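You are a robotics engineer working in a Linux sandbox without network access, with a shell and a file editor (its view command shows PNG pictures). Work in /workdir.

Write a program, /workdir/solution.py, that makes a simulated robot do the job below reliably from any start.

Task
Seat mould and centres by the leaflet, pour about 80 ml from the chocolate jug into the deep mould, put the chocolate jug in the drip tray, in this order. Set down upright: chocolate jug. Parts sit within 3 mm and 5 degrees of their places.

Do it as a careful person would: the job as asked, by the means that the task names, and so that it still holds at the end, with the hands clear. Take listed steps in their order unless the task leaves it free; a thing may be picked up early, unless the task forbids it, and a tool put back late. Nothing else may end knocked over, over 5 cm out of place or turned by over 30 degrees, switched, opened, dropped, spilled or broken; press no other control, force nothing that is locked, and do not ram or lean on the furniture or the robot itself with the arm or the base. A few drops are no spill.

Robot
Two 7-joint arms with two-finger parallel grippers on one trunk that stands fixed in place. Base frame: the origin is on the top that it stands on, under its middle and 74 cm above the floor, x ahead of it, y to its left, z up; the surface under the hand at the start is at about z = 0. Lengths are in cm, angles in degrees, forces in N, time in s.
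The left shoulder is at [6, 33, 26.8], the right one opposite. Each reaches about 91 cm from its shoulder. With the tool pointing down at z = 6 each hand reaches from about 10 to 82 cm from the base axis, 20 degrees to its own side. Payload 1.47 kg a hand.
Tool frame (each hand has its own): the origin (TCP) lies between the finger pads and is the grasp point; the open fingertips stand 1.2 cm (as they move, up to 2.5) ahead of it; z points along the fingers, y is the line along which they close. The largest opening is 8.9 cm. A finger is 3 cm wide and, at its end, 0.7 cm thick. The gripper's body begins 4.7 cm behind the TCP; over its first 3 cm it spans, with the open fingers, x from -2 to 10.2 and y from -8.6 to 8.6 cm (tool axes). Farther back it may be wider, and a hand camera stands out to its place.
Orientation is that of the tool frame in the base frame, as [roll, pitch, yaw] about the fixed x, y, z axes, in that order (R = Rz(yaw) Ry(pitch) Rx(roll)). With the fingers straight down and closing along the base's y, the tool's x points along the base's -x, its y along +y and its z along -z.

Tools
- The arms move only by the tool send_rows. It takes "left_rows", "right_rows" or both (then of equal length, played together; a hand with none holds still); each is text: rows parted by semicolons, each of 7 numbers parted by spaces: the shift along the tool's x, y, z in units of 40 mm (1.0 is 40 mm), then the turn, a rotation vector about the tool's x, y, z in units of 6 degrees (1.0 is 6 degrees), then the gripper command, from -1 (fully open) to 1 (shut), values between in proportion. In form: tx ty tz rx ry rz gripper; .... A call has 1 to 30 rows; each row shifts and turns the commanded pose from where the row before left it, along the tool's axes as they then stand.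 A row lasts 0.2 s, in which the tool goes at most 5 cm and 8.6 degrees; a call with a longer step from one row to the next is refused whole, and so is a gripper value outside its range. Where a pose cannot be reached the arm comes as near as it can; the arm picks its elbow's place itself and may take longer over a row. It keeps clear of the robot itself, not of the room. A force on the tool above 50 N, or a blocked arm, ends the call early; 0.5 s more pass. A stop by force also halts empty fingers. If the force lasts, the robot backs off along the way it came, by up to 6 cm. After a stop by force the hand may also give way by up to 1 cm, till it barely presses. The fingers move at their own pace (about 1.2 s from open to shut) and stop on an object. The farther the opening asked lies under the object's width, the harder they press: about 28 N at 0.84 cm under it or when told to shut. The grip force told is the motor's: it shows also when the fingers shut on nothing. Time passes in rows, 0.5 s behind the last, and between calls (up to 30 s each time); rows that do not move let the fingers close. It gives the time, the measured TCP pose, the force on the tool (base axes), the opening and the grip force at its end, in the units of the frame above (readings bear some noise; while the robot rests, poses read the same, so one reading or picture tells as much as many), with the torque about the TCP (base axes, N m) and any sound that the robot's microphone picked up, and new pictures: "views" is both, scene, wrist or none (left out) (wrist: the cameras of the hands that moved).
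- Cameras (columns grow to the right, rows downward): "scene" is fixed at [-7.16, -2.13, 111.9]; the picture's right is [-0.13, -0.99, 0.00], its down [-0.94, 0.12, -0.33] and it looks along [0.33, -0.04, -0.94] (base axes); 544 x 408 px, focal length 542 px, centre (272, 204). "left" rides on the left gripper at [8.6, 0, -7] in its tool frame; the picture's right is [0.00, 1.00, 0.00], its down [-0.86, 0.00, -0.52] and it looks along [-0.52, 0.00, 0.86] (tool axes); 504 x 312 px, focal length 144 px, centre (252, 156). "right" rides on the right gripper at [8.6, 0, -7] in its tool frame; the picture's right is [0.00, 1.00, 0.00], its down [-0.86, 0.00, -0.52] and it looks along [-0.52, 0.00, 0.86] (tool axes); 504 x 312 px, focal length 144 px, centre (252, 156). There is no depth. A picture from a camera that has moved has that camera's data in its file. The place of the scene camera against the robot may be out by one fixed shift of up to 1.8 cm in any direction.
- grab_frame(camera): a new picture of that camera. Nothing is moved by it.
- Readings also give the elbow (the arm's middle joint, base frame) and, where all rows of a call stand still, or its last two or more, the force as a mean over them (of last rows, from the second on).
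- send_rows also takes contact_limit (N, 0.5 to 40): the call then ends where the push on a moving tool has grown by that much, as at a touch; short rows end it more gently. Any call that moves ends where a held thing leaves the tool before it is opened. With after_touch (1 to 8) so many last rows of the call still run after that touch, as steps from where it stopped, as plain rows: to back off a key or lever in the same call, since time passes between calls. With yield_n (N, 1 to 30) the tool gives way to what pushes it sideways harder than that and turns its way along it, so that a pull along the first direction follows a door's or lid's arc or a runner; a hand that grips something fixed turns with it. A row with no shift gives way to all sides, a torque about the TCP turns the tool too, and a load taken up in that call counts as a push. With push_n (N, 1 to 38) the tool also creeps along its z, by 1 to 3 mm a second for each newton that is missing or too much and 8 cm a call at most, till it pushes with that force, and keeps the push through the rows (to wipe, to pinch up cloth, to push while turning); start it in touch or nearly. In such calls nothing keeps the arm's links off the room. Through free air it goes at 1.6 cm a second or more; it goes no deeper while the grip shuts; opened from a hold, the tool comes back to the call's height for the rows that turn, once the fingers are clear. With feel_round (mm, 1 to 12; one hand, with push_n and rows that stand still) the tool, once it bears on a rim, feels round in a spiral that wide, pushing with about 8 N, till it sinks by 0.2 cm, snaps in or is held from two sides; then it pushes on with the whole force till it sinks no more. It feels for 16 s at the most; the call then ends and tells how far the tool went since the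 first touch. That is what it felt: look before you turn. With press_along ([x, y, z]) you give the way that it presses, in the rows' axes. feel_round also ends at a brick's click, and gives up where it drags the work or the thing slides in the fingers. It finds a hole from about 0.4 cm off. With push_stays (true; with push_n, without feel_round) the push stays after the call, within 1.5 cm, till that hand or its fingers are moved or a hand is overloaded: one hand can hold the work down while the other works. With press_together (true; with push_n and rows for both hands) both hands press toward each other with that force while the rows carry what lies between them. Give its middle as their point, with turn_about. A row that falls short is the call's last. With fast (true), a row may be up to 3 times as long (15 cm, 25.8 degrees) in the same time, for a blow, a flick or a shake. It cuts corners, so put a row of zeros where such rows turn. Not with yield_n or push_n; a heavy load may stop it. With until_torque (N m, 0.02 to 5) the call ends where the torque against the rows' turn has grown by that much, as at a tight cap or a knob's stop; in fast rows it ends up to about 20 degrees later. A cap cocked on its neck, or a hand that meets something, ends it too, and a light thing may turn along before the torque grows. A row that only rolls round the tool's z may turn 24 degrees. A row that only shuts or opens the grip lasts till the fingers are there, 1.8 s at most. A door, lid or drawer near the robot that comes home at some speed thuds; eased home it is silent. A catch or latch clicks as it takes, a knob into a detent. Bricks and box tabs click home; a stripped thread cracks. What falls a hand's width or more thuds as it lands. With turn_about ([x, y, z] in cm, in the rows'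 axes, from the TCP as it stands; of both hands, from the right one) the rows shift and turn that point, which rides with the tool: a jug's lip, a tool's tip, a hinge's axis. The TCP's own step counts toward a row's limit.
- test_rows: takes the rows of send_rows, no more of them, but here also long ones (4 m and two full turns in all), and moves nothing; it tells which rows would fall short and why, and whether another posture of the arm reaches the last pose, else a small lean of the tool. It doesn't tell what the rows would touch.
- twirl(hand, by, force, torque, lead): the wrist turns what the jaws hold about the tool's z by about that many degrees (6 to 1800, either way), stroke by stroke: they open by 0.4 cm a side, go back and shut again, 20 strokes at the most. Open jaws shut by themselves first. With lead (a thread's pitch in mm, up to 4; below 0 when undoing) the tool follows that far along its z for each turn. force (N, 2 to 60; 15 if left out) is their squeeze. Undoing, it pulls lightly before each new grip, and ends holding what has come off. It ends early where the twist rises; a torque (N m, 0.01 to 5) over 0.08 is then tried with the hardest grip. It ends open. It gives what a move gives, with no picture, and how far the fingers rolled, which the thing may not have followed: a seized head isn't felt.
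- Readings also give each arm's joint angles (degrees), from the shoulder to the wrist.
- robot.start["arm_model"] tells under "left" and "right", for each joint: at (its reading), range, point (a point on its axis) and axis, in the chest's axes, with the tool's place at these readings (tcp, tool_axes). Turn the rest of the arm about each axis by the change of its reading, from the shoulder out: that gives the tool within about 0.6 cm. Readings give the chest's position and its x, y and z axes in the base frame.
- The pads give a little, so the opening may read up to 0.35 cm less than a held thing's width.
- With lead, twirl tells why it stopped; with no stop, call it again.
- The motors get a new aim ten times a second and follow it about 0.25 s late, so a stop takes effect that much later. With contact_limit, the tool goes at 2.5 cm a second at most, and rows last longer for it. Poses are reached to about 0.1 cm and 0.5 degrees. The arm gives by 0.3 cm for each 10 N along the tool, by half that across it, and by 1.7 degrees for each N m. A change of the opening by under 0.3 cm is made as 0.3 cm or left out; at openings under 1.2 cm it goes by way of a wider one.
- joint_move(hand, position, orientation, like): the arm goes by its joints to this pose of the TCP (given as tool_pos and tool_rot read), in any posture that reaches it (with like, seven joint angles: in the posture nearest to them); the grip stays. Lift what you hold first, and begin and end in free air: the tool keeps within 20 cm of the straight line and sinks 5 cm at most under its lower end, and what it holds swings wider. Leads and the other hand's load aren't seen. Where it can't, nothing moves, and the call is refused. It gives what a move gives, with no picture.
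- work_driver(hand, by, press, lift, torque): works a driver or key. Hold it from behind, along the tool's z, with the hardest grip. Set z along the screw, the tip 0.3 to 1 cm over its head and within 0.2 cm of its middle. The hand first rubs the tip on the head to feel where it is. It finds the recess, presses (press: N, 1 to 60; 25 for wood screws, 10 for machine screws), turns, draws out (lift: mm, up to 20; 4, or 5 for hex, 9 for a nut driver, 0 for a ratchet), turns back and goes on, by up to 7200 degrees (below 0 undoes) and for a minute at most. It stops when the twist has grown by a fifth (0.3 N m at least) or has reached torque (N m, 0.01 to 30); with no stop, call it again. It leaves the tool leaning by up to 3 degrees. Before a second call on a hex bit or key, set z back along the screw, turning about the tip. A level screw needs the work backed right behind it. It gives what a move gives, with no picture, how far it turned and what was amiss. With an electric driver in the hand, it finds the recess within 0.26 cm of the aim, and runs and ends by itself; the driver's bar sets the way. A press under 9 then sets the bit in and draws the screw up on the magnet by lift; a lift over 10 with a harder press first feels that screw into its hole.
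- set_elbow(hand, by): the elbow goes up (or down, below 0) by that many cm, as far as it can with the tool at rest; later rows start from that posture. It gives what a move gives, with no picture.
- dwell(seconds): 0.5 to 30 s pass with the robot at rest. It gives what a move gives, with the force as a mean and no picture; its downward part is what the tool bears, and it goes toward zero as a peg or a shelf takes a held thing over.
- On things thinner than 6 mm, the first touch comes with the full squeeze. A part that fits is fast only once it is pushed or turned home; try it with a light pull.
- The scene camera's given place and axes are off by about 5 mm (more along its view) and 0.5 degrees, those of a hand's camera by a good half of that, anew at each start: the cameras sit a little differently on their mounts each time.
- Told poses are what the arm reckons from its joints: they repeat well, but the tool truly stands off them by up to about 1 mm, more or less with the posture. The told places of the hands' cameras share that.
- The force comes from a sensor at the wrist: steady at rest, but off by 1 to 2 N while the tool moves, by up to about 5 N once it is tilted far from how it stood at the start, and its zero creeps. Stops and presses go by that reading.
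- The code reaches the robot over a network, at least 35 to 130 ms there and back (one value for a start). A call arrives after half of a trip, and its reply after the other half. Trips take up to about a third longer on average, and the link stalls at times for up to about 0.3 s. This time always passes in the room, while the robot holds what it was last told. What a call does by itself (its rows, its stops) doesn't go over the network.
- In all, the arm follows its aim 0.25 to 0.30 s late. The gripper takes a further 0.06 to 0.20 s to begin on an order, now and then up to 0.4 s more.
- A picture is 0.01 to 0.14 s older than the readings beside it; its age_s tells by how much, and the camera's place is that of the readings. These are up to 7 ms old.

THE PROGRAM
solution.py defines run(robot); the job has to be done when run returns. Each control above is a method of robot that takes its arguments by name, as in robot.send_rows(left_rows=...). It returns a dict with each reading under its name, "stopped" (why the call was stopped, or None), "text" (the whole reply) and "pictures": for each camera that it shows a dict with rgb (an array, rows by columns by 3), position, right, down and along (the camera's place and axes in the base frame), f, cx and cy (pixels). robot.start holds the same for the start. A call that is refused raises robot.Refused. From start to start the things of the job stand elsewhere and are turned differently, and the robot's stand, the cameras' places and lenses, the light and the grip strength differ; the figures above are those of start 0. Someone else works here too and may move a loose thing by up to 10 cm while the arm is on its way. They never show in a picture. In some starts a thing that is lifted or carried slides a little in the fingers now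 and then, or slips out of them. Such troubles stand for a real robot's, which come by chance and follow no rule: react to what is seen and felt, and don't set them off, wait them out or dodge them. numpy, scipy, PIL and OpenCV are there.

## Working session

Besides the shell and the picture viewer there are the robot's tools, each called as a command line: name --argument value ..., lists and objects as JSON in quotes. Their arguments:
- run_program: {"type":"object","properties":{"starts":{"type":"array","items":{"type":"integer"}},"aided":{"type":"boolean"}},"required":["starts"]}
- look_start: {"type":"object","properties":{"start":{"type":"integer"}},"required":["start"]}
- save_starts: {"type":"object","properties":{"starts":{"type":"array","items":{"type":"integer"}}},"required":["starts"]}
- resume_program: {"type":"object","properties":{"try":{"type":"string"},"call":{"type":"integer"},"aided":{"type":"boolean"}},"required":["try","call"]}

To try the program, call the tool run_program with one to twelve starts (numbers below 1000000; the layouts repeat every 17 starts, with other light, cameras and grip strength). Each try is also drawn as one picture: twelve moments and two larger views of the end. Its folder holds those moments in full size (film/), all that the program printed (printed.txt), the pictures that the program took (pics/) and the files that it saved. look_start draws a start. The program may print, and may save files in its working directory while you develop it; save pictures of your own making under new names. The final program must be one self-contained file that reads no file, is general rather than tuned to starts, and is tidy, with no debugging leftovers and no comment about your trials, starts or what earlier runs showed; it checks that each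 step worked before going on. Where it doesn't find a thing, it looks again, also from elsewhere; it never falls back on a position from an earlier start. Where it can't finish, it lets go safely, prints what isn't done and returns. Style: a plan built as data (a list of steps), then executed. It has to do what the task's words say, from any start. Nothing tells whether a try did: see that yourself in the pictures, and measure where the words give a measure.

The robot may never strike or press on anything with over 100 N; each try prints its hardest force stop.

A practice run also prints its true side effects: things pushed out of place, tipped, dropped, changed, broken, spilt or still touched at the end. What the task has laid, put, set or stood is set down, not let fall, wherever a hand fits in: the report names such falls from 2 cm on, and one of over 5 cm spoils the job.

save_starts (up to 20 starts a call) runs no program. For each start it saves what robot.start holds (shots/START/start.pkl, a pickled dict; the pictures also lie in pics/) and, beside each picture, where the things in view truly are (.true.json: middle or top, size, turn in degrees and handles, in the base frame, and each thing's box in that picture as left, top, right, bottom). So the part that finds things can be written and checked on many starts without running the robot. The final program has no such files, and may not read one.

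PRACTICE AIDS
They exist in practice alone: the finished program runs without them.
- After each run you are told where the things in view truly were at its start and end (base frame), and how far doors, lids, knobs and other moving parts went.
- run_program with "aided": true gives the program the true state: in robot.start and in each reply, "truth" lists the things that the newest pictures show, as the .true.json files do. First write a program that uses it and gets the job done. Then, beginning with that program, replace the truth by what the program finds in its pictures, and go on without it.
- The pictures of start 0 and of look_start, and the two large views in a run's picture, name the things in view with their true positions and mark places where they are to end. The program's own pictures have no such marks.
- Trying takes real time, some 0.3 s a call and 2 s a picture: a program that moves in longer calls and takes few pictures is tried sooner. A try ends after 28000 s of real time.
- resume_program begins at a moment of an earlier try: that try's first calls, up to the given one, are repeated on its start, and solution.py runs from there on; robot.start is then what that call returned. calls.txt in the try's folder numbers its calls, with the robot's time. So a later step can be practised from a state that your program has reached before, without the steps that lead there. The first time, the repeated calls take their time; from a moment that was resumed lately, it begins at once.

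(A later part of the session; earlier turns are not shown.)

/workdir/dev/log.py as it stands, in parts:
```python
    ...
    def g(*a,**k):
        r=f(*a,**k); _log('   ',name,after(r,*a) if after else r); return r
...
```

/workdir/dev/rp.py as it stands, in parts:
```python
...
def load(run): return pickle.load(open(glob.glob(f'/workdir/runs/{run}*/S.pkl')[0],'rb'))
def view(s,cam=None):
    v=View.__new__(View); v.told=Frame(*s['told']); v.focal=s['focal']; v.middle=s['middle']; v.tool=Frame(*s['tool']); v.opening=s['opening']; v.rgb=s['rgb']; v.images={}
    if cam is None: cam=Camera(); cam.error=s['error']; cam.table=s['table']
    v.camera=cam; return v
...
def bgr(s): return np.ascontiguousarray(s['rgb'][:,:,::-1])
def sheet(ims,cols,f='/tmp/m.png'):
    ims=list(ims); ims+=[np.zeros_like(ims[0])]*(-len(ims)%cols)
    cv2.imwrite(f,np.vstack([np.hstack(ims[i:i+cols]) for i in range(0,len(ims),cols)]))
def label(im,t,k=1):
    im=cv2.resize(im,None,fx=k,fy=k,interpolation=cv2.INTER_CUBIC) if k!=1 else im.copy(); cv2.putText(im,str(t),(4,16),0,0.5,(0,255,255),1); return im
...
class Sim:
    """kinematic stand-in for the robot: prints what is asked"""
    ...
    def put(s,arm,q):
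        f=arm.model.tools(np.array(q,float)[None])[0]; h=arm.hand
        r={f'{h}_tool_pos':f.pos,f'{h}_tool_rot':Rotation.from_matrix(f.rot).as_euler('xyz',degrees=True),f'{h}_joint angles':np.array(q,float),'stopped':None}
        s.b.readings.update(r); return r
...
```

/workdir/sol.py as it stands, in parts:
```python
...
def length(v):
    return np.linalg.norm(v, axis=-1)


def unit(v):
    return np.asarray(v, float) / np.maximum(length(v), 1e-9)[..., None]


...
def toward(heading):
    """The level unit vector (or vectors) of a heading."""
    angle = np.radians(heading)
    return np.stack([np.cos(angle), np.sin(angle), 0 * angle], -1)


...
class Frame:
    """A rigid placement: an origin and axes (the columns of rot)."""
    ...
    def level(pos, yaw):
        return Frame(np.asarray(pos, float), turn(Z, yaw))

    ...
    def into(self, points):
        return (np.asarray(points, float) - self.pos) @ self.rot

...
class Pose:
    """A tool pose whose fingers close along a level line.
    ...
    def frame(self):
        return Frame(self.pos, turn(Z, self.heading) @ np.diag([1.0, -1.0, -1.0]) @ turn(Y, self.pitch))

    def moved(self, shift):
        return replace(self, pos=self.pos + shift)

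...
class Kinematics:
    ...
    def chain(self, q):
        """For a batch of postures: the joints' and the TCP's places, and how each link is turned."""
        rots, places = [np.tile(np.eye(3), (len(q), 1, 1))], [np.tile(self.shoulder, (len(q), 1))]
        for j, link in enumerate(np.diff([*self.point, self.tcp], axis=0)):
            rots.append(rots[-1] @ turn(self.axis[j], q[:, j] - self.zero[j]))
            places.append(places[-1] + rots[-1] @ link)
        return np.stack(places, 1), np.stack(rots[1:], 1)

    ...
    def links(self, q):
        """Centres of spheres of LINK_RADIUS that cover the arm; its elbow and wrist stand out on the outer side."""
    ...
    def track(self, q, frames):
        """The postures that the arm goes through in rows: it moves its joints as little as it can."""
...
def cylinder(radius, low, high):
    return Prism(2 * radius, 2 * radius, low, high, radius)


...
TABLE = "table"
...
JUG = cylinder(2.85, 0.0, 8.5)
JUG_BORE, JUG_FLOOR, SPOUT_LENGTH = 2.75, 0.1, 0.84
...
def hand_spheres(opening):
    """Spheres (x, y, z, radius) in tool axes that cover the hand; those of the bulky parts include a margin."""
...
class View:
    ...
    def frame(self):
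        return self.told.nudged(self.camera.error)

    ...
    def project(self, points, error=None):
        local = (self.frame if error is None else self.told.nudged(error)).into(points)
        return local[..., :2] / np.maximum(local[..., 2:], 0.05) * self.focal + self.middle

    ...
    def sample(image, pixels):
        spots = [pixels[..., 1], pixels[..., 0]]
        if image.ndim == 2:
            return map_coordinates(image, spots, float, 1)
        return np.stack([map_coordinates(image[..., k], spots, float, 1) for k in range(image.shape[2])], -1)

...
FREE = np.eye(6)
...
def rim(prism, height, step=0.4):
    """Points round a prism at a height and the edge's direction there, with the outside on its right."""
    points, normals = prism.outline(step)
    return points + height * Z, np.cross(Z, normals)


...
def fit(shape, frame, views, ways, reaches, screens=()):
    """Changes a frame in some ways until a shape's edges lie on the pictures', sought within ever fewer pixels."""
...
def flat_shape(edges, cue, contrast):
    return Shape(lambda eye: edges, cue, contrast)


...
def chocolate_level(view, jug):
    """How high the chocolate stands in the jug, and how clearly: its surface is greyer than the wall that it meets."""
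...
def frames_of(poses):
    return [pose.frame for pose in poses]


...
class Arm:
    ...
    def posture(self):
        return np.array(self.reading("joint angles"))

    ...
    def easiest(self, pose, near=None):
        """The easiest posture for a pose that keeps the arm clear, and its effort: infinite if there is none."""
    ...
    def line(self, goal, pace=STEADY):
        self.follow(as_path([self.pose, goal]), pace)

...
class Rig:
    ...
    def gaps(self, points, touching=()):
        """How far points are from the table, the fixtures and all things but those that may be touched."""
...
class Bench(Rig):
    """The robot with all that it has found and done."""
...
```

```bash
cd /workdir; cat > /tmp/p.py <<'E'
from rp import *
import re
out=pickle.load(open('runs/028_start207/probe.pkl','rb'))
r=Sim('028_start207'); b=r.b=Bench(r)
for a in b.arms: r.put(a,a.easiest(a.home)[0]); print(a.hand,a.posture, '\n',a.model.chain(a.posture[None])[0][0].round(1).tolist())
for name,d,z,hd,hand,poses,q,text in out:
    a=b.arms[hand=='right']; poses=[Pose(*p) for p in poses]
    m=re.search(r'\(row (\d+): ([^;]*); short by ([\d.]+)',text)
    if not m: print(name,d,z,hd,text[:100]); continue
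    k=int(m[1]); Q=a.model.track(q,frames_of(poses[1:])); sh=float(m[3])
    p=poses[k].moved(unit(poses[0].pos-poses[k].pos)*sh)
    sp=hand_spheres(8.89); pts=p.frame.out(sp[:,:3]); g=b.gaps(pts,(TABLE,))-sp[:,3]
    L=a.model.links(Q[k-1][None])[0]; gl=b.gaps(L,(TABLE,))-5
    print(name,d,z,hd,k,m[2][14:],p.pos,f'hand gap {g.min():.1f} at',sp[g.argmin()],pts[g.argmin()],f'link {gl.min():.1f} #{gl.argmin()}',L[gl.argmin()])
E
./py /tmp/p.py
```

```text
left [ -0.06 -19.25   0.04 115.81   0.01  73.43   0.  ] 
 [[6.0, 33.0, 26.8], [6.0, 33.0, 26.8], [-3.6, 33.0, 54.5], [1.3, 33.0, 56.2], [36.2, 33.0, 60.0], [36.2, 33.0, 60.0], [45.4, 33.0, 51.8], [48.0, 33.0, 37.0]]
right [  0.04 -19.18  -0.01 115.73  -0.01  73.45   0.  ] 
 [[6.0, -33.0, 26.8], [6.0, -33.0, 26.8], [-3.6, -33.0, 54.5], [1.3, -33.0, 56.2], [36.2, -33.0, 60.0], [36.2, -33.0, 60.0], [45.4, -33.0, 51.8], [48.0, -33.0, 37.0]]
other 0 13 0 10 meet the other arm [28.51 32.99 13.  ] hand gap -1.4 at [  0.   0. -24.   5.] [14.75 32.99 32.66] link 0.5 #7 [13.31 25.41 33.54]
other 0 24 0 12 meet the other arm [25.51 32.99 24.  ] hand gap 2.1 at [  0.   0. -15.   5.] [16.91 32.99 36.29] link 3.2 #4 [ 6.77  8.17 48.46]
other -45 13 180 13 meet the other arm [18.25 20.75 13.  ] hand gap 0.6 at [ 8.6  0.  -7.2  2.9] [12.17 26.84 20.2 ] link 7.6 #4 [14.57 -0.52 48.4 ]
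other -45 13 90 15 meet the other arm [16.62 22.38 13.  ] hand gap 0.5 at [ 0.  -6.6 -7.   2.7] [11.95 27.05 20.  ] link 6.0 #4 [12.94  1.27 48.03]
other -45 13 0 7 meet the other arm [24.75 14.25 13.  ] hand gap 2.6 at [  0.   0. -24.   5.] [15.02 23.98 32.66] link 2.9 #4 [ 9.35  3.75 46.47]
other -45 24 180 13 meet the other arm [18.53 20.47 24.  ] hand gap 1.0 at [ 8.6  0.  -7.2  2.9] [12.45 26.55 31.2 ] link 6.2 #4 [13.05 -2.69 55.02]
other -45 24 90 14 meet the other arm [17.68 21.32 24.  ] hand gap 2.0 at [ 0.  -6.6 -7.   2.7] [13.01 25.99 31.  ] link 5.8 #4 [12.71 -1.83 54.82]
other -45 24 0 10 meet the other arm [21.92 17.08 24.  ] hand gap 4.7 at [  0.   0. -15.   5.] [15.84 23.16 36.29] link 2.2 #4 [ 8.45  4.01 52.27]
other -80 13 180 10 meet the other arm [ 9.78 11.62 13.  ] hand gap 5.0 at [ 8.6  0.  -7.2  2.9] [ 8.29 20.09 20.2 ] link 3.0 #7 [ 9.03  4.73 37.69]
other -80 13 90 12 meet the other arm [ 9.35 14.08 13.  ] hand gap 4.7 at [ 0.  -6.6 -7.   2.7] [ 8.2  20.58 20.  ] link 3.1 #4 [ 8.62 -5.74 49.7 ]
other -80 24 180 8 meet the other arm [10.3   8.66 24.  ] hand gap 3.3 at [ 0.  -6.6 -7.   2.7] [ 3.8   7.52 31.  ] link 2.3 #7 [ 9.18  1.82 48.69]
other -80 24 90 10 meet the other arm [ 9.92 10.83 24.  ] hand gap 7.0 at [  0.    2.5 -10.5   4. ] [10.35  8.37 34.5 ] link 2.9 #7 [ 8.94  4.74 48.69]
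other -80 24 0 7 meet the other arm [10.7  6.4 24. ] hand gap 4.5 at [ 0.6   6.22 -4.6   1.6 ] [ 4.2   7.43 28.11] link 1.3 #4 [ 8.27 -1.32 54.75]
trunk 0 13 180 18 meet the robot's body [ 9.8  0.  13. ] hand gap -3.7 at [ 8.6  0.  -7.2  2.9] [ 1.2  0.  20.2] link 3.1 #7 [ 7.38 -7.43 37.69]
trunk 0 13 90 19 meet the robot's body [ 8.1  0.  13. ] hand gap -3.2 at [ 0.  -6.6 -7.   2.7] [ 1.5  0.  20. ] link 2.3 #7 [ 6.17 -7.48 37.69]
trunk 0 13 0 15 meet the robot's body [14.4  0.  13. ] hand gap -6.4 at [  0.   0. -24.   5.] [ 0.63  0.   32.66] link -0.5 #7 [ 2.69 -6.4  35.57]
trunk 0 24 180 20 meet the robot's body [ 6.9  0.  24. ] hand gap -5.4 at [ 8.6  0.  -7.2  2.9] [-1.7  0.  31.2] link 1.5 #7 [ 4.83 -7.51 48.69]
trunk 0 24 90 every row is in reach
trunk 0 24 0 17 meet the robot's body [11.3  0.  24. ] hand gap -7.5 at [  0.   0. -24.   5.] [-2.47  0.   43.66] link -0.7 #6 [ 1.9  -6.47 48.12]
trunk -45 13 180 18 meet the robot's body [ 7.42 -7.42 13.  ] hand gap -3.3 at [ 8.6  0.  -7.2  2.9] [ 1.34 -1.34 20.2 ] link 9.0 #7 [  9.75 -13.17  37.69]
trunk -45 13 90 19 meet the robot's body [ 5.94 -5.94 13.  ] hand gap -3.2 at [ 0.  -6.6 -7.   2.7] [ 1.27 -1.27 20.  ] link 7.4 #7 [  8.07 -12.38  37.69]
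trunk -45 24 180 every row is in reach
trunk -45 24 90 every row is in reach
trunk -45 24 0 19 meet the robot's body [ 5.8 -5.8 24. ] hand gap -7.2 at [  0.   0. -15.   5.] [-0.29  0.29 36.29] link -5.3 #7 [-6.72 -2.2  46.65]
```

View /workdir/runs/028_start207/film.png

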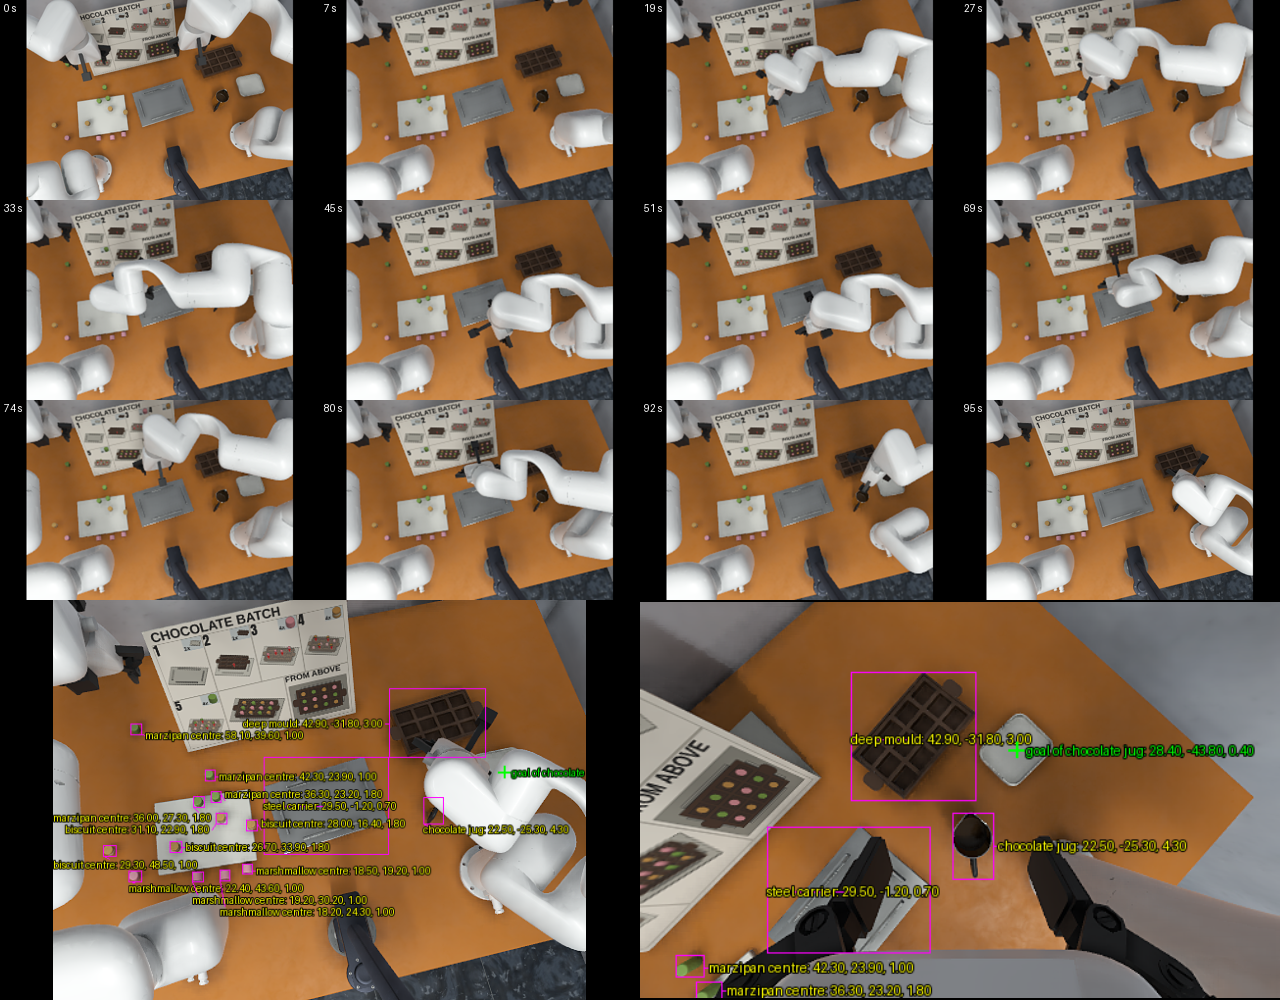

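```bash
cd /workdir; cat > /tmp/p2.py <<'E'
from rp import *
import re
out=pickle.load(open('runs/028_start207/probe.pkl','rb'))
r=Sim('028_start207'); b=r.b=Bench(r)
for a in b.arms: r.put(a,a.easiest(a.home)[0])
D=[]
for name,d,z,hd,hand,poses,q,text in out:
    a=b.arms[hand=='right']; poses=[Pose(*p) for p in poses]
    m=re.search(r'\(row (\d+): ([^;]*); short by ([\d.]+)',text)
    if not m or name!='other': continue
    k=int(m[1]); sh=float(m[3])
    p=poses[k].moved(unit(poses[0].pos-poses[k].pos)*sh); Q=a.model.track(q,frames_of(poses[1:k]+[p]))
    sp=hand_spheres(8.89); pts=p.frame.out(sp[:,:3])
    L=a.model.links(Q[-1][None])[0]
    D.append((np.vstack([pts,L]),np.r_[sp[:,3],[5]*len(L)],(d,z,hd)))
S=np.array([6,33,26.8]); T=np.array([-3.6,33,54.5])
def seg(P,A,B):
    t=np.clip((P-A)@(B-A)/((B-A)@(B-A)),0,1); return length(P-A-t[:,None]*(B-A))
def gaps(v,show=False):
    a,r1,bb,r2,r0=v; o=[]
    for P,R,tag in D:
        g=np.stack([seg(P,S,S-a*Y)-r1,seg(P,S-bb*Y,T)-r2,seg(P,S*[1,1,0],S)-r0])-R
        o.append(g.min())
        if show: i=np.unravel_index(g.argmin(),g.shape); print(tag,f'{g.min():.1f}',i[0],P[i[1]],R[i[1]])
    return np.array(o)
s=least_squares(gaps,[6,6,4,5,5.2]); print(s.x); gaps(s.x,True)
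E
./py /tmp/p2.py
```

```text
[8.55 5.69 8.82 5.61 5.2 ]
(0, 13, 0) -0.2 1 [14.68 25.4  33.45] 5.0
(0, 24, 0) 0.4 1 [11.2  25.39 44.12] 5.0
(-45, 13, 180) 0.4 0 [12.17 26.84 20.2 ] 2.9
(-45, 13, 90) -0.2 0 [14.85 24.15 23.5 ] 4.0
(-45, 13, 0) -0.1 1 [15.02 23.98 32.66] 5.0
(-45, 24, 180) -0.8 1 [12.45 26.55 31.2 ] 2.9
(-45, 24, 90) -0.2 0 [13.01 25.99 31.  ] 2.7
(-45, 24, 0) 0.9 1 [12.19 26.81 43.66] 5.0
(-80, 13, 180) -0.4 1 [ 8.29 20.09 20.2 ] 2.9
(-80, 13, 90) -0.8 1 [ 8.91 16.54 23.5 ] 4.0
(-80, 24, 180) 0.2 1 [ 8.81 17.13 31.2 ] 2.9
(-80, 24, 90) 0.1 1 [ 8.77 17.33 31.  ] 2.7
(-80, 24, 0) 0.8 1 [ 8.31 19.95 43.66] 5.0
```

```bash
cd /workdir; awk '/STEP pour/,0' runs/027_start212/log.txt | grep -v "dwell\|grip<" | cut -c1-190 | head -135
```

```text
 593.2 STEP pour 80 ml into the mould (call 362)
 596.1   #363 joint r [43.09  4.96 22.48] h-21 p26 q[67, 0, -16, 126, -33, 37, 98] o2.69 g0.0 F[0.1, -0.3, -0.3]   
 599.0   #364 joint r [ 82.87 -13.16  30.98] h14 p40 q[12, 39, 4, 65, -4, 36, 2] o2.69 g0.0 F[-0.1, -0.2, -0.7]   
 600.2   #365 joint r [ 81.29 -13.52  10.24] h14 p25 q[12, 54, 3, 66, -4, 35, 2] o2.69 g0.1 F[0.5, 0.6, -0.3]   
 600.2   #366 look 97 observe<locate<pour
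 600.2     fit tray [97] s1.00/80 [ 90.89 -11.18   0.  ] y28.4 t0.0 moved[-0.11 -0.18  0.  ] true [ 90.9 -11.1   0.4] y29.0 tNone d[-0.01 -0.08]
 601.7   #367 joint r [ 82.92 -13.32  30.95] h14 p40 q[12, 39, 4, 66, -4, 35, 2] o2.69 g0.0 F[-0.1, -0.5, -0.3]   
 603.9   #368 joint r [65.44 -9.83 32.13] h21 p25 q[20, 13, 2, 95, 0, 48, 0] o2.69 g0.0 F[-0.2, -0.3, 0.0]   
 605.1   #369 joint r [ 64.82 -10.15  15.44] h21 p10 q[20, 28, 2, 95, -1, 47, 0] o2.69 g0.0 F[-0.2, -0.5, 0.3]   
 605.1   #370 look 98 observe<locate<take_jug
 605.1     fit jug [98] s0.98/160 [71.21 -7.8   0.  ] y-72.7 t0.0 moved[-0.29  0.1   0.  ] true [70.6 -6.1  4.3] y108.0 t0 d[ 0.61 -1.7 ]
 610.6   #372 joint r [ 48.01 -33.02  37.04] h-0 p10 q[0, -19, 0, 116, 0, 73, 0] o2.69 g0.2 F[0.1, -0.1, 0.2]   
 613.7   #373 joint l [71.21 -7.83 13.51] h-72 p35 q[17, 52, 16, 68, 21, 39, -62] o8.88 g0.1 F[-0.3, -0.7, 0.1]   
 613.7   #374 look 99 grip_jug<take_jug<pour
 613.7     fit jug [99] s0.94/160 [71.   -7.86  0.  ] y-72.2 t0.0 moved[-0.21 -0.06  0.  ] true [70.6 -6.1  4.3] y108.0 t0 d[ 0.4  -1.76]
 619.1   #375 send_ l [71.05 -7.71  6.55] h-72 p35 q o8.88 g0.0 F[-0.3, -1.0, 0.3]   play<feel<grip_jug
 619.1   #376 look 100 grip_jug<take_jug<pour
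 619.1     fit jug [100] s0.85/128 [71.01 -7.86  0.  ] y-72.0 t0.0 moved[0. 0. 0.] true [70.6 -6.1  4.3] y108.0 t0 d[ 0.41 -1.76]
 620.5   #377 send_ l [70.99 -7.93  6.48] h-72 p35 q o8.88 g0.0 F[-0.1, -1.0, 0.4]   play<feel<grip_jug
 622.7   #379 look 101 measure_hold<grip_jug<take_jug
 622.7     fit jug [101] s0.94/35 [71.03 -7.86 -0.  ] y-71.9 t0.0 moved[ 0.02 -0.   -0.  ] true [70.6 -6.2  4.3] y108.0 t0 d[ 0.43 -1.66]
 624.7   #380 send_ l [71.05 -7.9  10.72] h-72 p35 q o5.56 g27.8 F[-0.1, -1.3, -1.9]   play<follow<line
 628.3   #381 send_ l [61.7  -5.98 11.38] h-34 p36 q o0.71 g0.0 F[-0.3, -1.8, 0.6] stopped in row 11 (left hand): the held thing left the tool  play<follow<<lambda>
 628.3 SETBACK the left arm did not get through: stopped in row 11 (left hand): the held thing left the tool; the commanded pose is now the measured one
 632.0   #383 send_ l [61.9  -5.86 14.36] h-34 p35 q o8.88 g0.0 F[-0.1, -0.9, 0.0]   play<follow<line
 634.5   #384 joint l [47.96 33.02 37.07] h-0 p10 q[0, -19, 0, 116, 0, 74, 0] o8.88 g0.1 F[0.4, -0.4, -0.2]   
 636.9   #385 joint r [ 81.22 -13.64  10.32] h14 p25 q[14, 54, 2, 66, -2, 36, 1] o2.69 g0.0 F[0.2, -0.6, -0.2]   
 636.9   #386 look 102 observe<locate<pour
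 636.9     fit tray [102] s1.00/80 [ 90.9  -11.18   0.  ] y28.4 t0.0 moved[ 0.01 -0.    0.  ] true [ 90.9 -11.1   0.4] y29.0 tNone d[ 0.   -0.08]
 639.2   #387 joint r [ 82.77 -13.28  30.75] h14 p40 q[13, 39, 2, 66, -2, 35, 1] o2.69 g0.0 F[0.1, -0.5, -0.1]   
 641.9   #388 joint r [56.24 -8.73 29.95] h26 p25 q[18, -2, 7, 117, 0, 40, 0] o2.69 g0.2 F[0.0, -0.5, 0.0]   
 643.2   #389 joint r [55.21 -9.21 15.41] h26 p10 q[25, 13, 0, 117, 0, 41, 0] o2.69 g0.2 F[0.3, -0.2, 0.2]   
 643.2   #390 look 103 observe<locate<take_jug
 643.2     fit jug [103] s0.97/160 [64.55 -7.39  0.  ] y-29.0 t0.0 moved[-0.35  0.27  0.  ] true [62.9 -6.6  4.3] y153.0 t0 d[ 1.65 -0.79]
 650.7   #392 joint r [56.17 -8.63 29.9 ] h26 p25 q[25, -2, 1, 117, -1, 40, 1] o8.84 g0.1 F[0.1, -0.4, 0.0]   
 653.3   #393 joint r [65.13 -5.42 24.48] h-29 p42 q[73, 24, -48, 107, -28, 27, 90] o8.84 g0.0 F[-0.1, -0.3, -1.3]   
 654.6   #394 joint r [64.57 -7.38 13.47] h-29 p45 q[74, 39, -49, 107, -28, 27, 89] o8.84 g0.1 F[0.0, 0.0, -0.8]   
 654.6   #395 look 104 grip_jug<take_jug<pour
 654.6     fit jug [104] s0.91/160 [64.53 -7.32  0.  ] y-28.1 t0.0 moved[-0.02  0.07  0.  ] true [62.9 -6.6  4.3] y153.0 t0 d[ 1.63 -0.72]
 660.0   #396 send_ r [64.49 -7.34  6.48] h-28 p45 q o8.84 g0.1 F[0.0, -0.1, -1.0]   play<feel<grip_jug
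 660.0   #397 look 105 grip_jug<take_jug<pour
 660.0     fit jug [105] s0.81/141 [64.52 -7.24  0.  ] y-26.1 t0.0 moved[-0.01  0.08  0.  ] true [62.9 -6.6  4.3] y153.0 t0 d[ 1.62 -0.64]
 661.6   #398 send_ r [64.43 -7.27  6.59] h-26 p45 q o8.84 g0.2 F[0.0, -0.1, -1.1]   play<feel<grip_jug
 663.8   #400 look 106 measure_hold<grip_jug<take_jug
 663.8     fit jug [106] s0.81/69 [64.6  -7.16 -0.  ] y-25.1 t0.0 moved[ 0.08  0.08 -0.  ] true [63.  -6.5  4.3] y153.0 t0 d[ 1.6  -0.66]
 665.8   #401 send_ r [64.53 -7.29 10.72] h-26 p45 q o5.56 g28.0 F[0.0, -0.2, -3.2]   play<follow<line
 671.4   #402 send_ r [47.17 -2.07 10.78] h14 p45 q o5.56 g27.7 F[-0.1, -0.5, -2.5]   play<follow<<lambda>
 674.0   #404 look 107 measure_hold<gauge<g
 674.0     fit jug [107] s0.79/70 [47.33 -1.95  4.33] y13.1 t0.3 moved[0.08 0.01 0.12] true [45.5 -2.5  8.4] y-167.0 t0 d[1.83 0.55]
 674.0   #405 look 108 gauge<g<pour
 674.0     chocolate_level [4.01 0.24]
 674.0     chocolate_level [4.05 0.25]
 674.0     gauge 93.32664646724218
 674.0   #406 look 109 pour<carry_out<carry_out
 674.0     fit mould [109] s0.90/89 [51.04 -0.88  0.55] y69.4 t0.0 moved[0.18 0.2  0.  ] true [50.8 -1.   1.5] y-111.0 t0 d[0.24 0.12]
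 674.0   #407 look 110 pour<carry_out<carry_out
 674.0     fit carrier [110] s0.81/67 [51.04 -0.88  0.  ] y69.3 t0.0 moved[0.22 0.17 0.  ] true [50.8 -1.1  0.7] y-110.0 t0 d[0.24 0.22]
 674.0     tilt_keeping 79.0360016503143
 674.0     tilt_keeping 59.18867230285816
 675.7   #408 send_ r [47.45 -2.1  10.62] h17 p45 q o5.56 g27.7 F[-0.2, -0.4, -2.5]   play<follow<line
 679.2   #409 send_ r [47.26 -1.96 10.58] h16 p-6 q o5.56 g27.3 F[0.2, 0.0, -1.7]   play<follow<tip_jug
 684.8   #410 send_ r [48.36 -1.67  8.41] h16 p-34 q o5.56 g27.4 F[0.5, 0.4, -1.2]   play<follow<tip_jug
 699.7   #412 send_ r [47.26 -2.05 10.55] h16 p-7 q o5.56 g27.1 F[0.5, 0.1, -1.1]   play<follow<tip_jug
 705.8   #414 send_ r [47.36 -1.99 10.63] h17 p45 q o5.56 g27.4 F[0.2, -0.5, -1.9]   play<follow<tip_jug
 708.4   #416 look 111 measure_hold<gauge<g
 708.4     fit jug [111] s0.81/70 [47.44 -1.87  4.2 ] y16.0 t0.3 moved[-0.02  0.01  0.02] true [45.7 -2.4  8.3] y-164.0 t0 d[1.74 0.53]
 708.4   #417 look 112 gauge<g<pour
 708.4     chocolate_level [1.1  0.28]
 708.4     chocolate_level [1.06 0.28]
 708.4     gauge 23.22145215811594
 708.4   #418 look 113 pour<carry_out<carry_out
 708.4     fit carrier [113] s0.92/62 [50.97 -0.96  0.  ] y69.2 t0.0 moved[-0.08 -0.08  0.  ] true [50.8 -1.1  0.7] y-110.0 t0 d[0.17 0.14]
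 708.4     tilt_keeping 83.03635463760615
 708.4     tilt_keeping 79.07522622629148
 709.9   #419 send_ r [47.32 -2.07 10.63] h16 p45 q o5.56 g27.5 F[0.1, -0.4, -2.0]   play<follow<line
 714.4   #420 send_ r [47.97 -1.9   9.11] h15 p-26 q o5.56 g27.3 F[0.6, 0.1, -1.2]   play<follow<tip_jug
 717.2   #421 send_ r [48.51 -1.76  7.9 ] h16 p-38 q o5.56 g27.7 F[0.5, 0.1, -1.2]   play<follow<tip_jug
 731.3   #423 send_ r [47.95 -1.89  9.14] h16 p-26 q o5.56 g27.8 F[0.3, 0.2, -0.9]   play<follow<tip_jug
 738.4   #425 send_ r [47.33 -2.05 10.61] h16 p45 q o5.56 g27.3 F[-0.2, -0.5, -1.9]   play<follow<tip_jug
 741.0   #427 look 114 measure_hold<gauge<g
 741.0     fit jug [114] s0.81/70 [47.52 -1.89  4.2 ] y14.8 t0.1 moved[0.04 0.02 0.  ] true [45.7 -2.4  8.3] y-165.0 t0 d[1.82 0.51]
 741.0   #428 look 115 gauge<g<pour
 741.0     chocolate_level [1.34 0.28]
 741.0     chocolate_level [1.29 0.27]
 741.0     gauge 28.90307474547878
 741.0   #429 look 116 pour<carry_out<carry_out
 741.0     fit carrier [116] s0.89/63 [50.99 -0.95  0.  ] y69.3 t0.0 moved[0.02 0.01 0.  ] true [50.8 -1.1  0.7] y-110.0 t0 d[0.19 0.15]
 741.0     tilt_keeping 96.0
 741.0     tilt_keeping 77.05828792856406
 742.6   #430 send_ r [47.29 -2.12 10.66] h17 p45 q o5.56 g27.2 F[0.0, -0.5, -2.0]   play<follow<line
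 747.0   #431 send_ r [47.86 -1.97  9.24] h16 p-24 q o5.56 g27.3 F[0.3, 0.0, -1.2]   play<follow<tip_jug
 752.5   #432 send_ r [48.82 -1.71  8.54] h15 p-47 q o5.56 g27.4 F[0.3, 0.4, -1.1]   play<follow<tip_jug
 765.9   #434 send_ r [48.82 -1.74  8.52] h15 p-47 q o5.56 g27.2 F[0.5, 0.4, -1.1]   play<follow<tip_jug
 765.9 SETBACK the right arm did not get through: it fell short
 768.3   #435 send_ r [48.65 -1.87 10.57] h15 p-47 q o5.56 g27.0 F[0.4, 0.3, -1.1]   play<follow<<lambda>
 774.3   #436 send_ r [64.48 -7.21 10.7 ] h-25 p45 q o5.56 g27.4 F[0.0, -0.2, -2.3]   play<follow<<lambda>
 778.1   #437 send_ r [64.3  -7.37  6.56] h-25 p45 q o5.56 g27.0 F[0.0, -0.2, -0.9] stopped in row 16 (right hand): TOUCH  play<feel<lower
 782.2   #439 send_ r [64.23 -7.3  14.56] h-25 p45 q o8.88 g0.2 F[0.1, -0.4, -1.3]   play<follow<line
 785.1   #440 joint r [45.11 -5.15 18.09] h35 p10 q[39, -1, -3, 130, 0, 42, 0] o8.88 g0.2 F[0.4, -0.4, -0.1]   
 785.1   #441 look 117 observe<locate<pour
 785.1     fit carrier [117] s0.99/85 [50.82 -1.06  0.  ] y69.3 t0.0 moved[0.24 0.29 0.  ] true [50.8 -1.1  0.7] y-110.0 t0 d[0.02 0.04]
 788.0   #442 joint r [ 81.19 -13.69  10.34] h15 p25 q[15, 54, 0, 66, 0, 35, 0] o8.88 g0.1 F[0.3, -0.5, -0.7]   
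 788.0   #443 look 118 observe<locate<pour
 788.0     fit tray [118] s1.00/80 [ 90.9  -11.18   0.  ] y28.4 t0.0 moved[-0.01  0.01  0.  ] true [ 90.9 -11.1   0.4] y29.0 tNone d[-0.   -0.08]
 790.1   #444 joint r [ 57.83 -10.24  15.42] h23 p10 q[21, 16, 3, 113, -1, 41, 1] o8.88 g0.1 F[0.0, -0.4, -0.3]   
 790.1   #445 look 119 observe<locate<take_jug
 790.1     fit jug [119] s0.77/160 [64.5  -7.48  0.13] y165.7 t0.0 moved[-0.01 -0.13  0.  ] true [62.8 -6.7  4.3] y154.0 t0 d[ 1.7  -0.78]
 792.4   #446 joint r [64.51 -7.48 13.63] h16 p20 q[24, 26, 0, 105, -6, 30, 13] o8.88 g0.0 F[0.5, -0.3, -0.4]   
 792.4   #447 look 120 grip_jug<turn_jug<take_jug
 792.4     fit jug [120] s0.67/160 [64.46 -7.47  0.13] y166.0 t0.0 moved[-0.04  0.    0.  ] true [62.8 -6.7  4.3] y154.0 t0 d[ 1.66 -0.77]
 797.0   #448 send_ r [64.49 -7.46  6.58] h16 p20 q o8.88 g0.0 F[0.2, -0.3, -0.3]   play<feel<grip_jug
 797.0   #449 look 121 grip_jug<turn_jug<take_jug
 797.0     fit jug [121] s0.51/144 [64.43 -7.48  0.13] y167.6 t0.0 moved[-0.03 -0.01  0.  ] true [62.8 -6.7  4.3] y154.0 t0 d[ 1.63 -0.78]
 798.7   #450 send_ r [64.43 -7.42  6.67] h17 p20 q o8.88 g0.1 F[0.2, -0.2, -0.3]   play<feel<grip_jug
 800.9   #452 look 122 measure_hold<grip_jug<turn_jug
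 800.9     fit jug [122] s0.51/68 [64.47 -7.42  0.13] y172.0 t0.0 moved[0.04 0.06 0.  ] true [62.8 -6.6  4.3] y154.0 t0 d[ 1.67 -0.82]
 802.9   #453 send_ r [64.42 -7.5  10.73] h17 p20 q o5.67 g27.1 F[0.0, -0.3, -1.3]   play<follow<line
 809.7   #454 send_ r [ 63.38 -13.18  10.71] h-96 p20 q o5.67 g27.3 F[0.3, 0.2, -1.4]   play<follow<<lambda>
 812.3   #455 send_ r [ 63.02 -14.99  10.85] h-132 p20 q o5.67 g27.2 F[0.3, 0.2, -1.1]   play<follow<<lambda>
 816.3   #456 send_ r [ 63.   -15.03   6.7 ] h-133 p20 q o5.67 g27.1 F[0.1, -0.1, 0.5] stopped in row 17 (right hand): TOUCH  play<feel<lower
 820.4   #458 send_ r [ 62.97 -15.03  13.72] h-133 p20 q o8.88 g0.0 F[0.3, 0.1, -0.3]   play<follow<line
 821.7   #459 joint r [ 64.14 -14.05  28.56] h-133 p5 q[40, 37, -35, 61, 16, 90, 143] o8.88 g0.1 F[0.2, 0.0, -0.2]   
 825.3   #460 joint r [ 57.17 -16.9   29.4 ] h18 p25 q[16, -6, 2, 122, -1, 40, 0] o8.88 g0.1 F[0.2, -0.7, -0.2]   
 826.6   #461 joint r [ 56.07 -17.17  15.42] h18 p10 q[15, 9, 2, 122, -1, 39, 0] o8.88 g0.1 F[0.3, -0.5, 0.1]   
 826.6   #462 look 123 observe<locate<take_jug
 826.6     fit jug [123] s0.95/160 [ 62.91 -15.07   0.15] y-176.9 t0.0 moved[ 0.36 -0.1   0.  ] true [ 64.6 -15.    4.3] y4.0 t0 d[-1.69 -0.07]
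 829.7   #463 joint r [ 62.92 -15.08  13.61] h3 p-0 q[17, 29, 0, 93, 0, 58, 14] o8.88 g0.0 F[0.2, -0.3, 0.2]   
 829.7   #464 look 124 grip_jug<turn_jug<take_jug
 829.7     fit jug [124] s0.81/160 [ 62.9  -15.04   0.15] y174.9 t0.0 moved[-0.01  0.04  0.  ] true [ 64.6 -15.    4.3] y4.0 t0 d[-1.7  -0.04]
 834.3   #465 send_ r [ 62.95 -15.05   6.68] h-5 p0 q o8.88 g0.0 F[0.2, -0.2, 0.1]   play<feel<grip_jug
 834.3   #466 look 125 grip_jug<turn_jug<take_jug
 834.3     fit jug [125] s0.80/160 [ 62.96 -15.05   0.15] y-177.3 t0.0 moved[ 0.06 -0.01  0.  ] true [ 64.6 -15.    4.3] y4.0 t0 d[-1.64 -0.05]
 836.9   #467 send_ r [ 62.95 -15.05   6.68] h3 p0 q o8.88 g0.1 F[0.3, -0.2, 0.0]   play<feel<grip_jug
 839.1   #469 look 126 measure_hold<grip_jug<turn_jug
 839.1     fit jug [126] s0.78/73 [ 62.92 -14.98   0.15] y-178.0 t0.0 moved[-0.04  0.07  0.  ] true [ 64.6 -14.9   4.3] y3.0 t0 d[-1.68 -0.08]
```

```bash
cd /workdir; cat > /tmp/g.py <<'E'
from rp import *
import sys
def show(items):
  ims=[]
  for run,i in items:
    s=load(run)[i]; j=Frame(*[x for x in s['things'] if x[0]=='jug'][0][1:]); v=view(s)
    lv=chocolate_level(v,j)
    u,w=v.project(j.out(6*Z)).round().astype(int); r=60; k=3
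    im=bgr(s)[w-r:w+r,u-r:u+r].astype(np.float32); im=np.clip(255*(im/110)**0.8,0,255).astype(np.uint8)
    im=cv2.resize(im,None,fx=k,fy=k,interpolation=cv2.INTER_CUBIC)
    for h in (0.1,1,2,3,4):
        p=(v.project(j.out(2.75*toward(np.array([180.,170,190]))+h*Z))-(u-r,w-r)+.5)*k
        for q in p[:1]: cv2.line(im,(int(q[0])-3,int(q[1])),(int(q[0])+3,int(q[1])),(0,255,0))
    ims.append(label(im,f'{run[-3:]} {i} {lv[0]:.2f} {lv[1]:.2f}'))
  sheet(ims,4)
if __name__=='__main__':
  S=load('027_start212'); g=[i for i,s in enumerate(S) if s['tag'].startswith('gauge')]
  show([('027_start212',i) for i in g]+[('026_start205',114),('026_start205',117)])
E
./py /tmp/g.py
```

```text
(no output)
```

View /tmp/m.png

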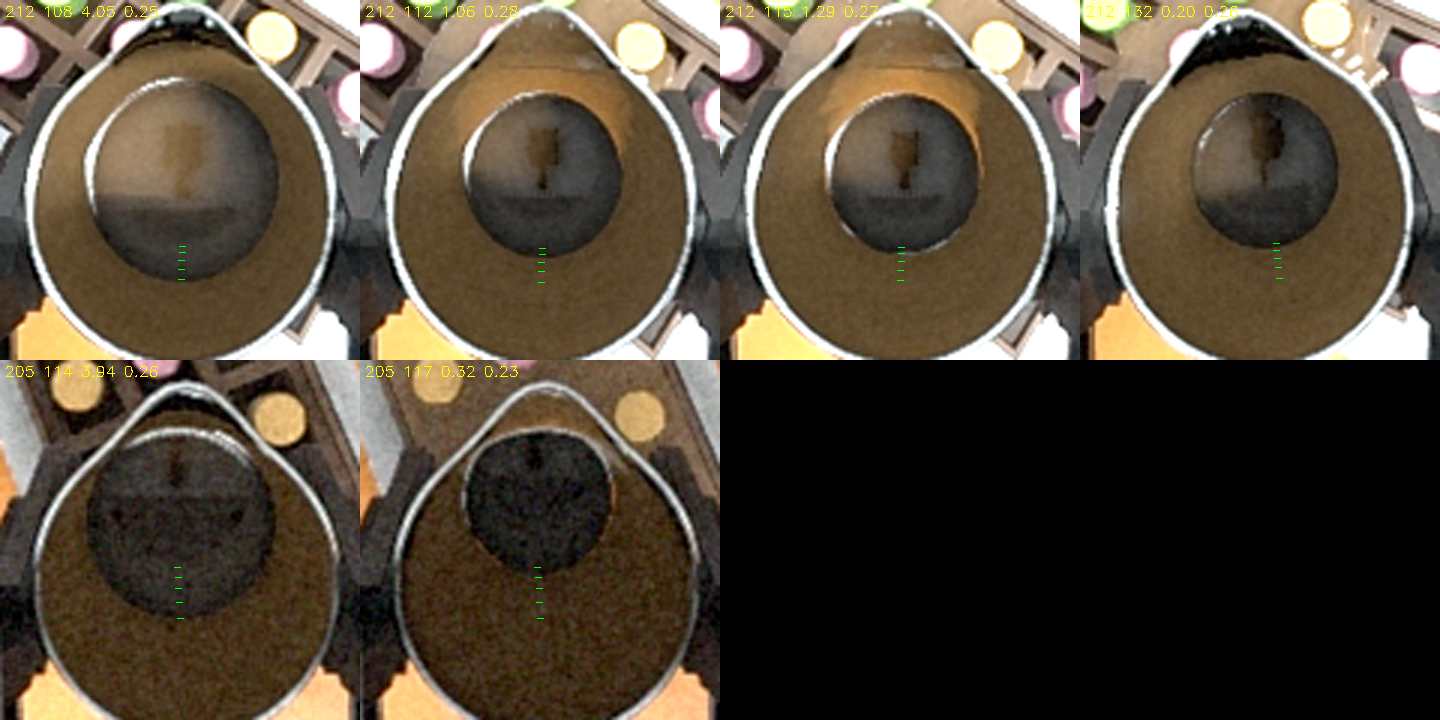

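```bash
cd /workdir; cat > /tmp/g2.py <<'E'
from rp import *
def cueA(c): return c[...,2]/3.19-c[...,0]
def cueB(c): return c[...,2]/2.6-c[...,0]
def cueC(c): return c[...,2]/2.0-c[...,0]
def cueG(c): return c[...,2]/2.0-c[...,1]
def disc(v,j,h,cue,con):
    eye=j.into(v.frame.pos)
    pts,d=rim(cylinder(JUG_BORE,0,0),0,0.15)
    w=pts+h*Z; mouth=w+(JUG.high-h)/(eye[2]-h)*(eye-w); ok=length(mouth[:,:2])<JUG_BORE-0.3
    sh=flat_shape((pts[ok],d[ok]),cue,con)
    F=fit(sh,j@Frame.level(h*Z,0),[v],FREE[:3],(4,2.5,2))
    return j.into(F.frame.pos),F.support,F.count
if __name__=='__main__':
 for run in ('027_start212','026_start205'):
  S=load(run)
  for i,s in enumerate(S):
    if 'gauge' not in s['tag']: continue
    j=Frame(*[x for x in s['things'] if x[0]=='jug'][0][1:]); v=view(s); h=chocolate_level(v,j)[0]
    print(run[-3:],i,f'{h:.2f}',*[f'| {p} {a:.2f}/{n}' for p,a,n in (disc(v,j,h,c,k) for c,k in ((gloss,.2),(cueA,.05),(cueB,.05),(cueC,.05)))])
 for run,i in (('027_start212',112),('027_start212',115),('026_start205',117)):
    s=load(run)[i]; j=Frame(*[x for x in s['things'] if x[0]=='jug'][0][1:]); v=view(s)
    px=v.project(j.out(np.array([2.75*toward(np.arange(160.,200,2))+h*Z for h in np.arange(-1,3,.3)])))
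    print(v.camera.table); print(v.sample(v.rgb,px).mean(1).T.round().astype(int))
E
./py /tmp/g2.py
```

```text
212 107 3.90 | [0.11 0.02 4.14] 0.88/85 | [0.08 0.02 4.28] 0.94/85 | [0.09 0.02 4.25] 0.85/85 | [0.11 0.03 4.1 ] 0.69/87
212 108 4.05 | [-0.    0.06  3.92] 0.85/87 | [-0.01  0.03  4.13] 0.92/84 | [-0.    0.02  4.1 ] 0.82/84 | [-0.02  0.08  3.82] 0.69/87
212 111 1.19 | [0.05 0.03 1.29] 0.76/111 | [-0.05  0.05  1.32] 1.00/110 | [-0.05  0.07  1.26] 0.89/110 | [-0.03  0.14  0.87] 0.75/110
212 112 1.06 | [0.05 0.05 1.19] 0.76/111 | [-0.02  0.05  1.29] 0.99/110 | [-0.01  0.07  1.2 ] 0.90/110 | [0.01 0.13 0.85] 0.74/110
212 114 1.20 | [-0.09  0.14  0.8 ] 0.76/109 | [-0.03  0.06  1.  ] 0.91/111 | [-0.05  0.09  1.  ] 0.83/110 | [-0.09  0.14  0.87] 0.72/109
212 115 1.29 | [-0.15  0.1   0.75] 0.72/111 | [-0.06  0.04  0.98] 0.94/112 | [-0.08  0.06  1.01] 0.86/111 | [-0.13  0.11  0.88] 0.74/110
212 131 0.25 | [-0.14  0.02 -0.34] 0.93/116 | [-0.09  0.01  0.36] 0.88/116 | [-0.12 -0.02  0.15] 0.72/116 | [-0.14  0.03 -0.52] 0.75/116
212 132 0.20 | [-0.09 -0.   -0.23] 0.93/116 | [-0.04 -0.01  0.44] 0.90/116 | [-0.09 -0.01  0.17] 0.81/116 | [-0.1   0.02 -0.41] 0.78/116
205 113 3.83 | [-0.08 -0.    3.64] 0.83/46 | [-0.06  0.03  3.81] 0.84/45 | [-0.11  0.02  3.69] 0.78/47 | [-0.25 -0.05  3.31] 0.71/48
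205 114 3.94 | [ 0.12 -0.    4.11] 0.93/43 | [ 0.07 -0.01  4.12] 0.89/43 | [0.12 0.01 4.19] 0.82/43 | [ 0.27 -0.01  4.41] 0.73/41
205 116 0.35 | [-0.03  0.16  0.46] 0.71/70 | [0.01 0.08 0.65] 0.75/70 | [0.06 0.1  0.74] 0.68/70 | [0.05 0.16 0.51] 0.64/70
205 117 0.32 | [0.04 0.15 0.55] 0.73/69 | [0.02 0.08 0.68] 0.75/69 | [0.02 0.12 0.6 ] 0.66/69 | [0.05 0.15 0.52] 0.62/69
[167.59 110.03  50.88]
[[13 12 11 10 10 10  9 10 16 24 25 26 27 27]
 [12 12 11 10 10  9  8  8 12 19 19 19 19 19]
 [11 11 10  9  9  8  6  5  7 12 11 10 10 10]]
[167.59 110.03  50.88]
[[12 11 11 10  9  9 15 23 26 28 28 29 29 29]
 [13 12 11 10  9  8 14 20 22 22 21 21 22 22]
 [12 11 10  9  8  7 12 16 15 13 11 11 11 11]]
[131.51  82.16  38.18]
[[ 7  6  6  6  6  7 11 16 16 17 17 18 18 19]
 [ 6  6  6  5  5  5  8 11 10 10 10 11 12 12]
 [ 5  5  5  4  4  3  4  6  4  4  4  5  6  6]]
```

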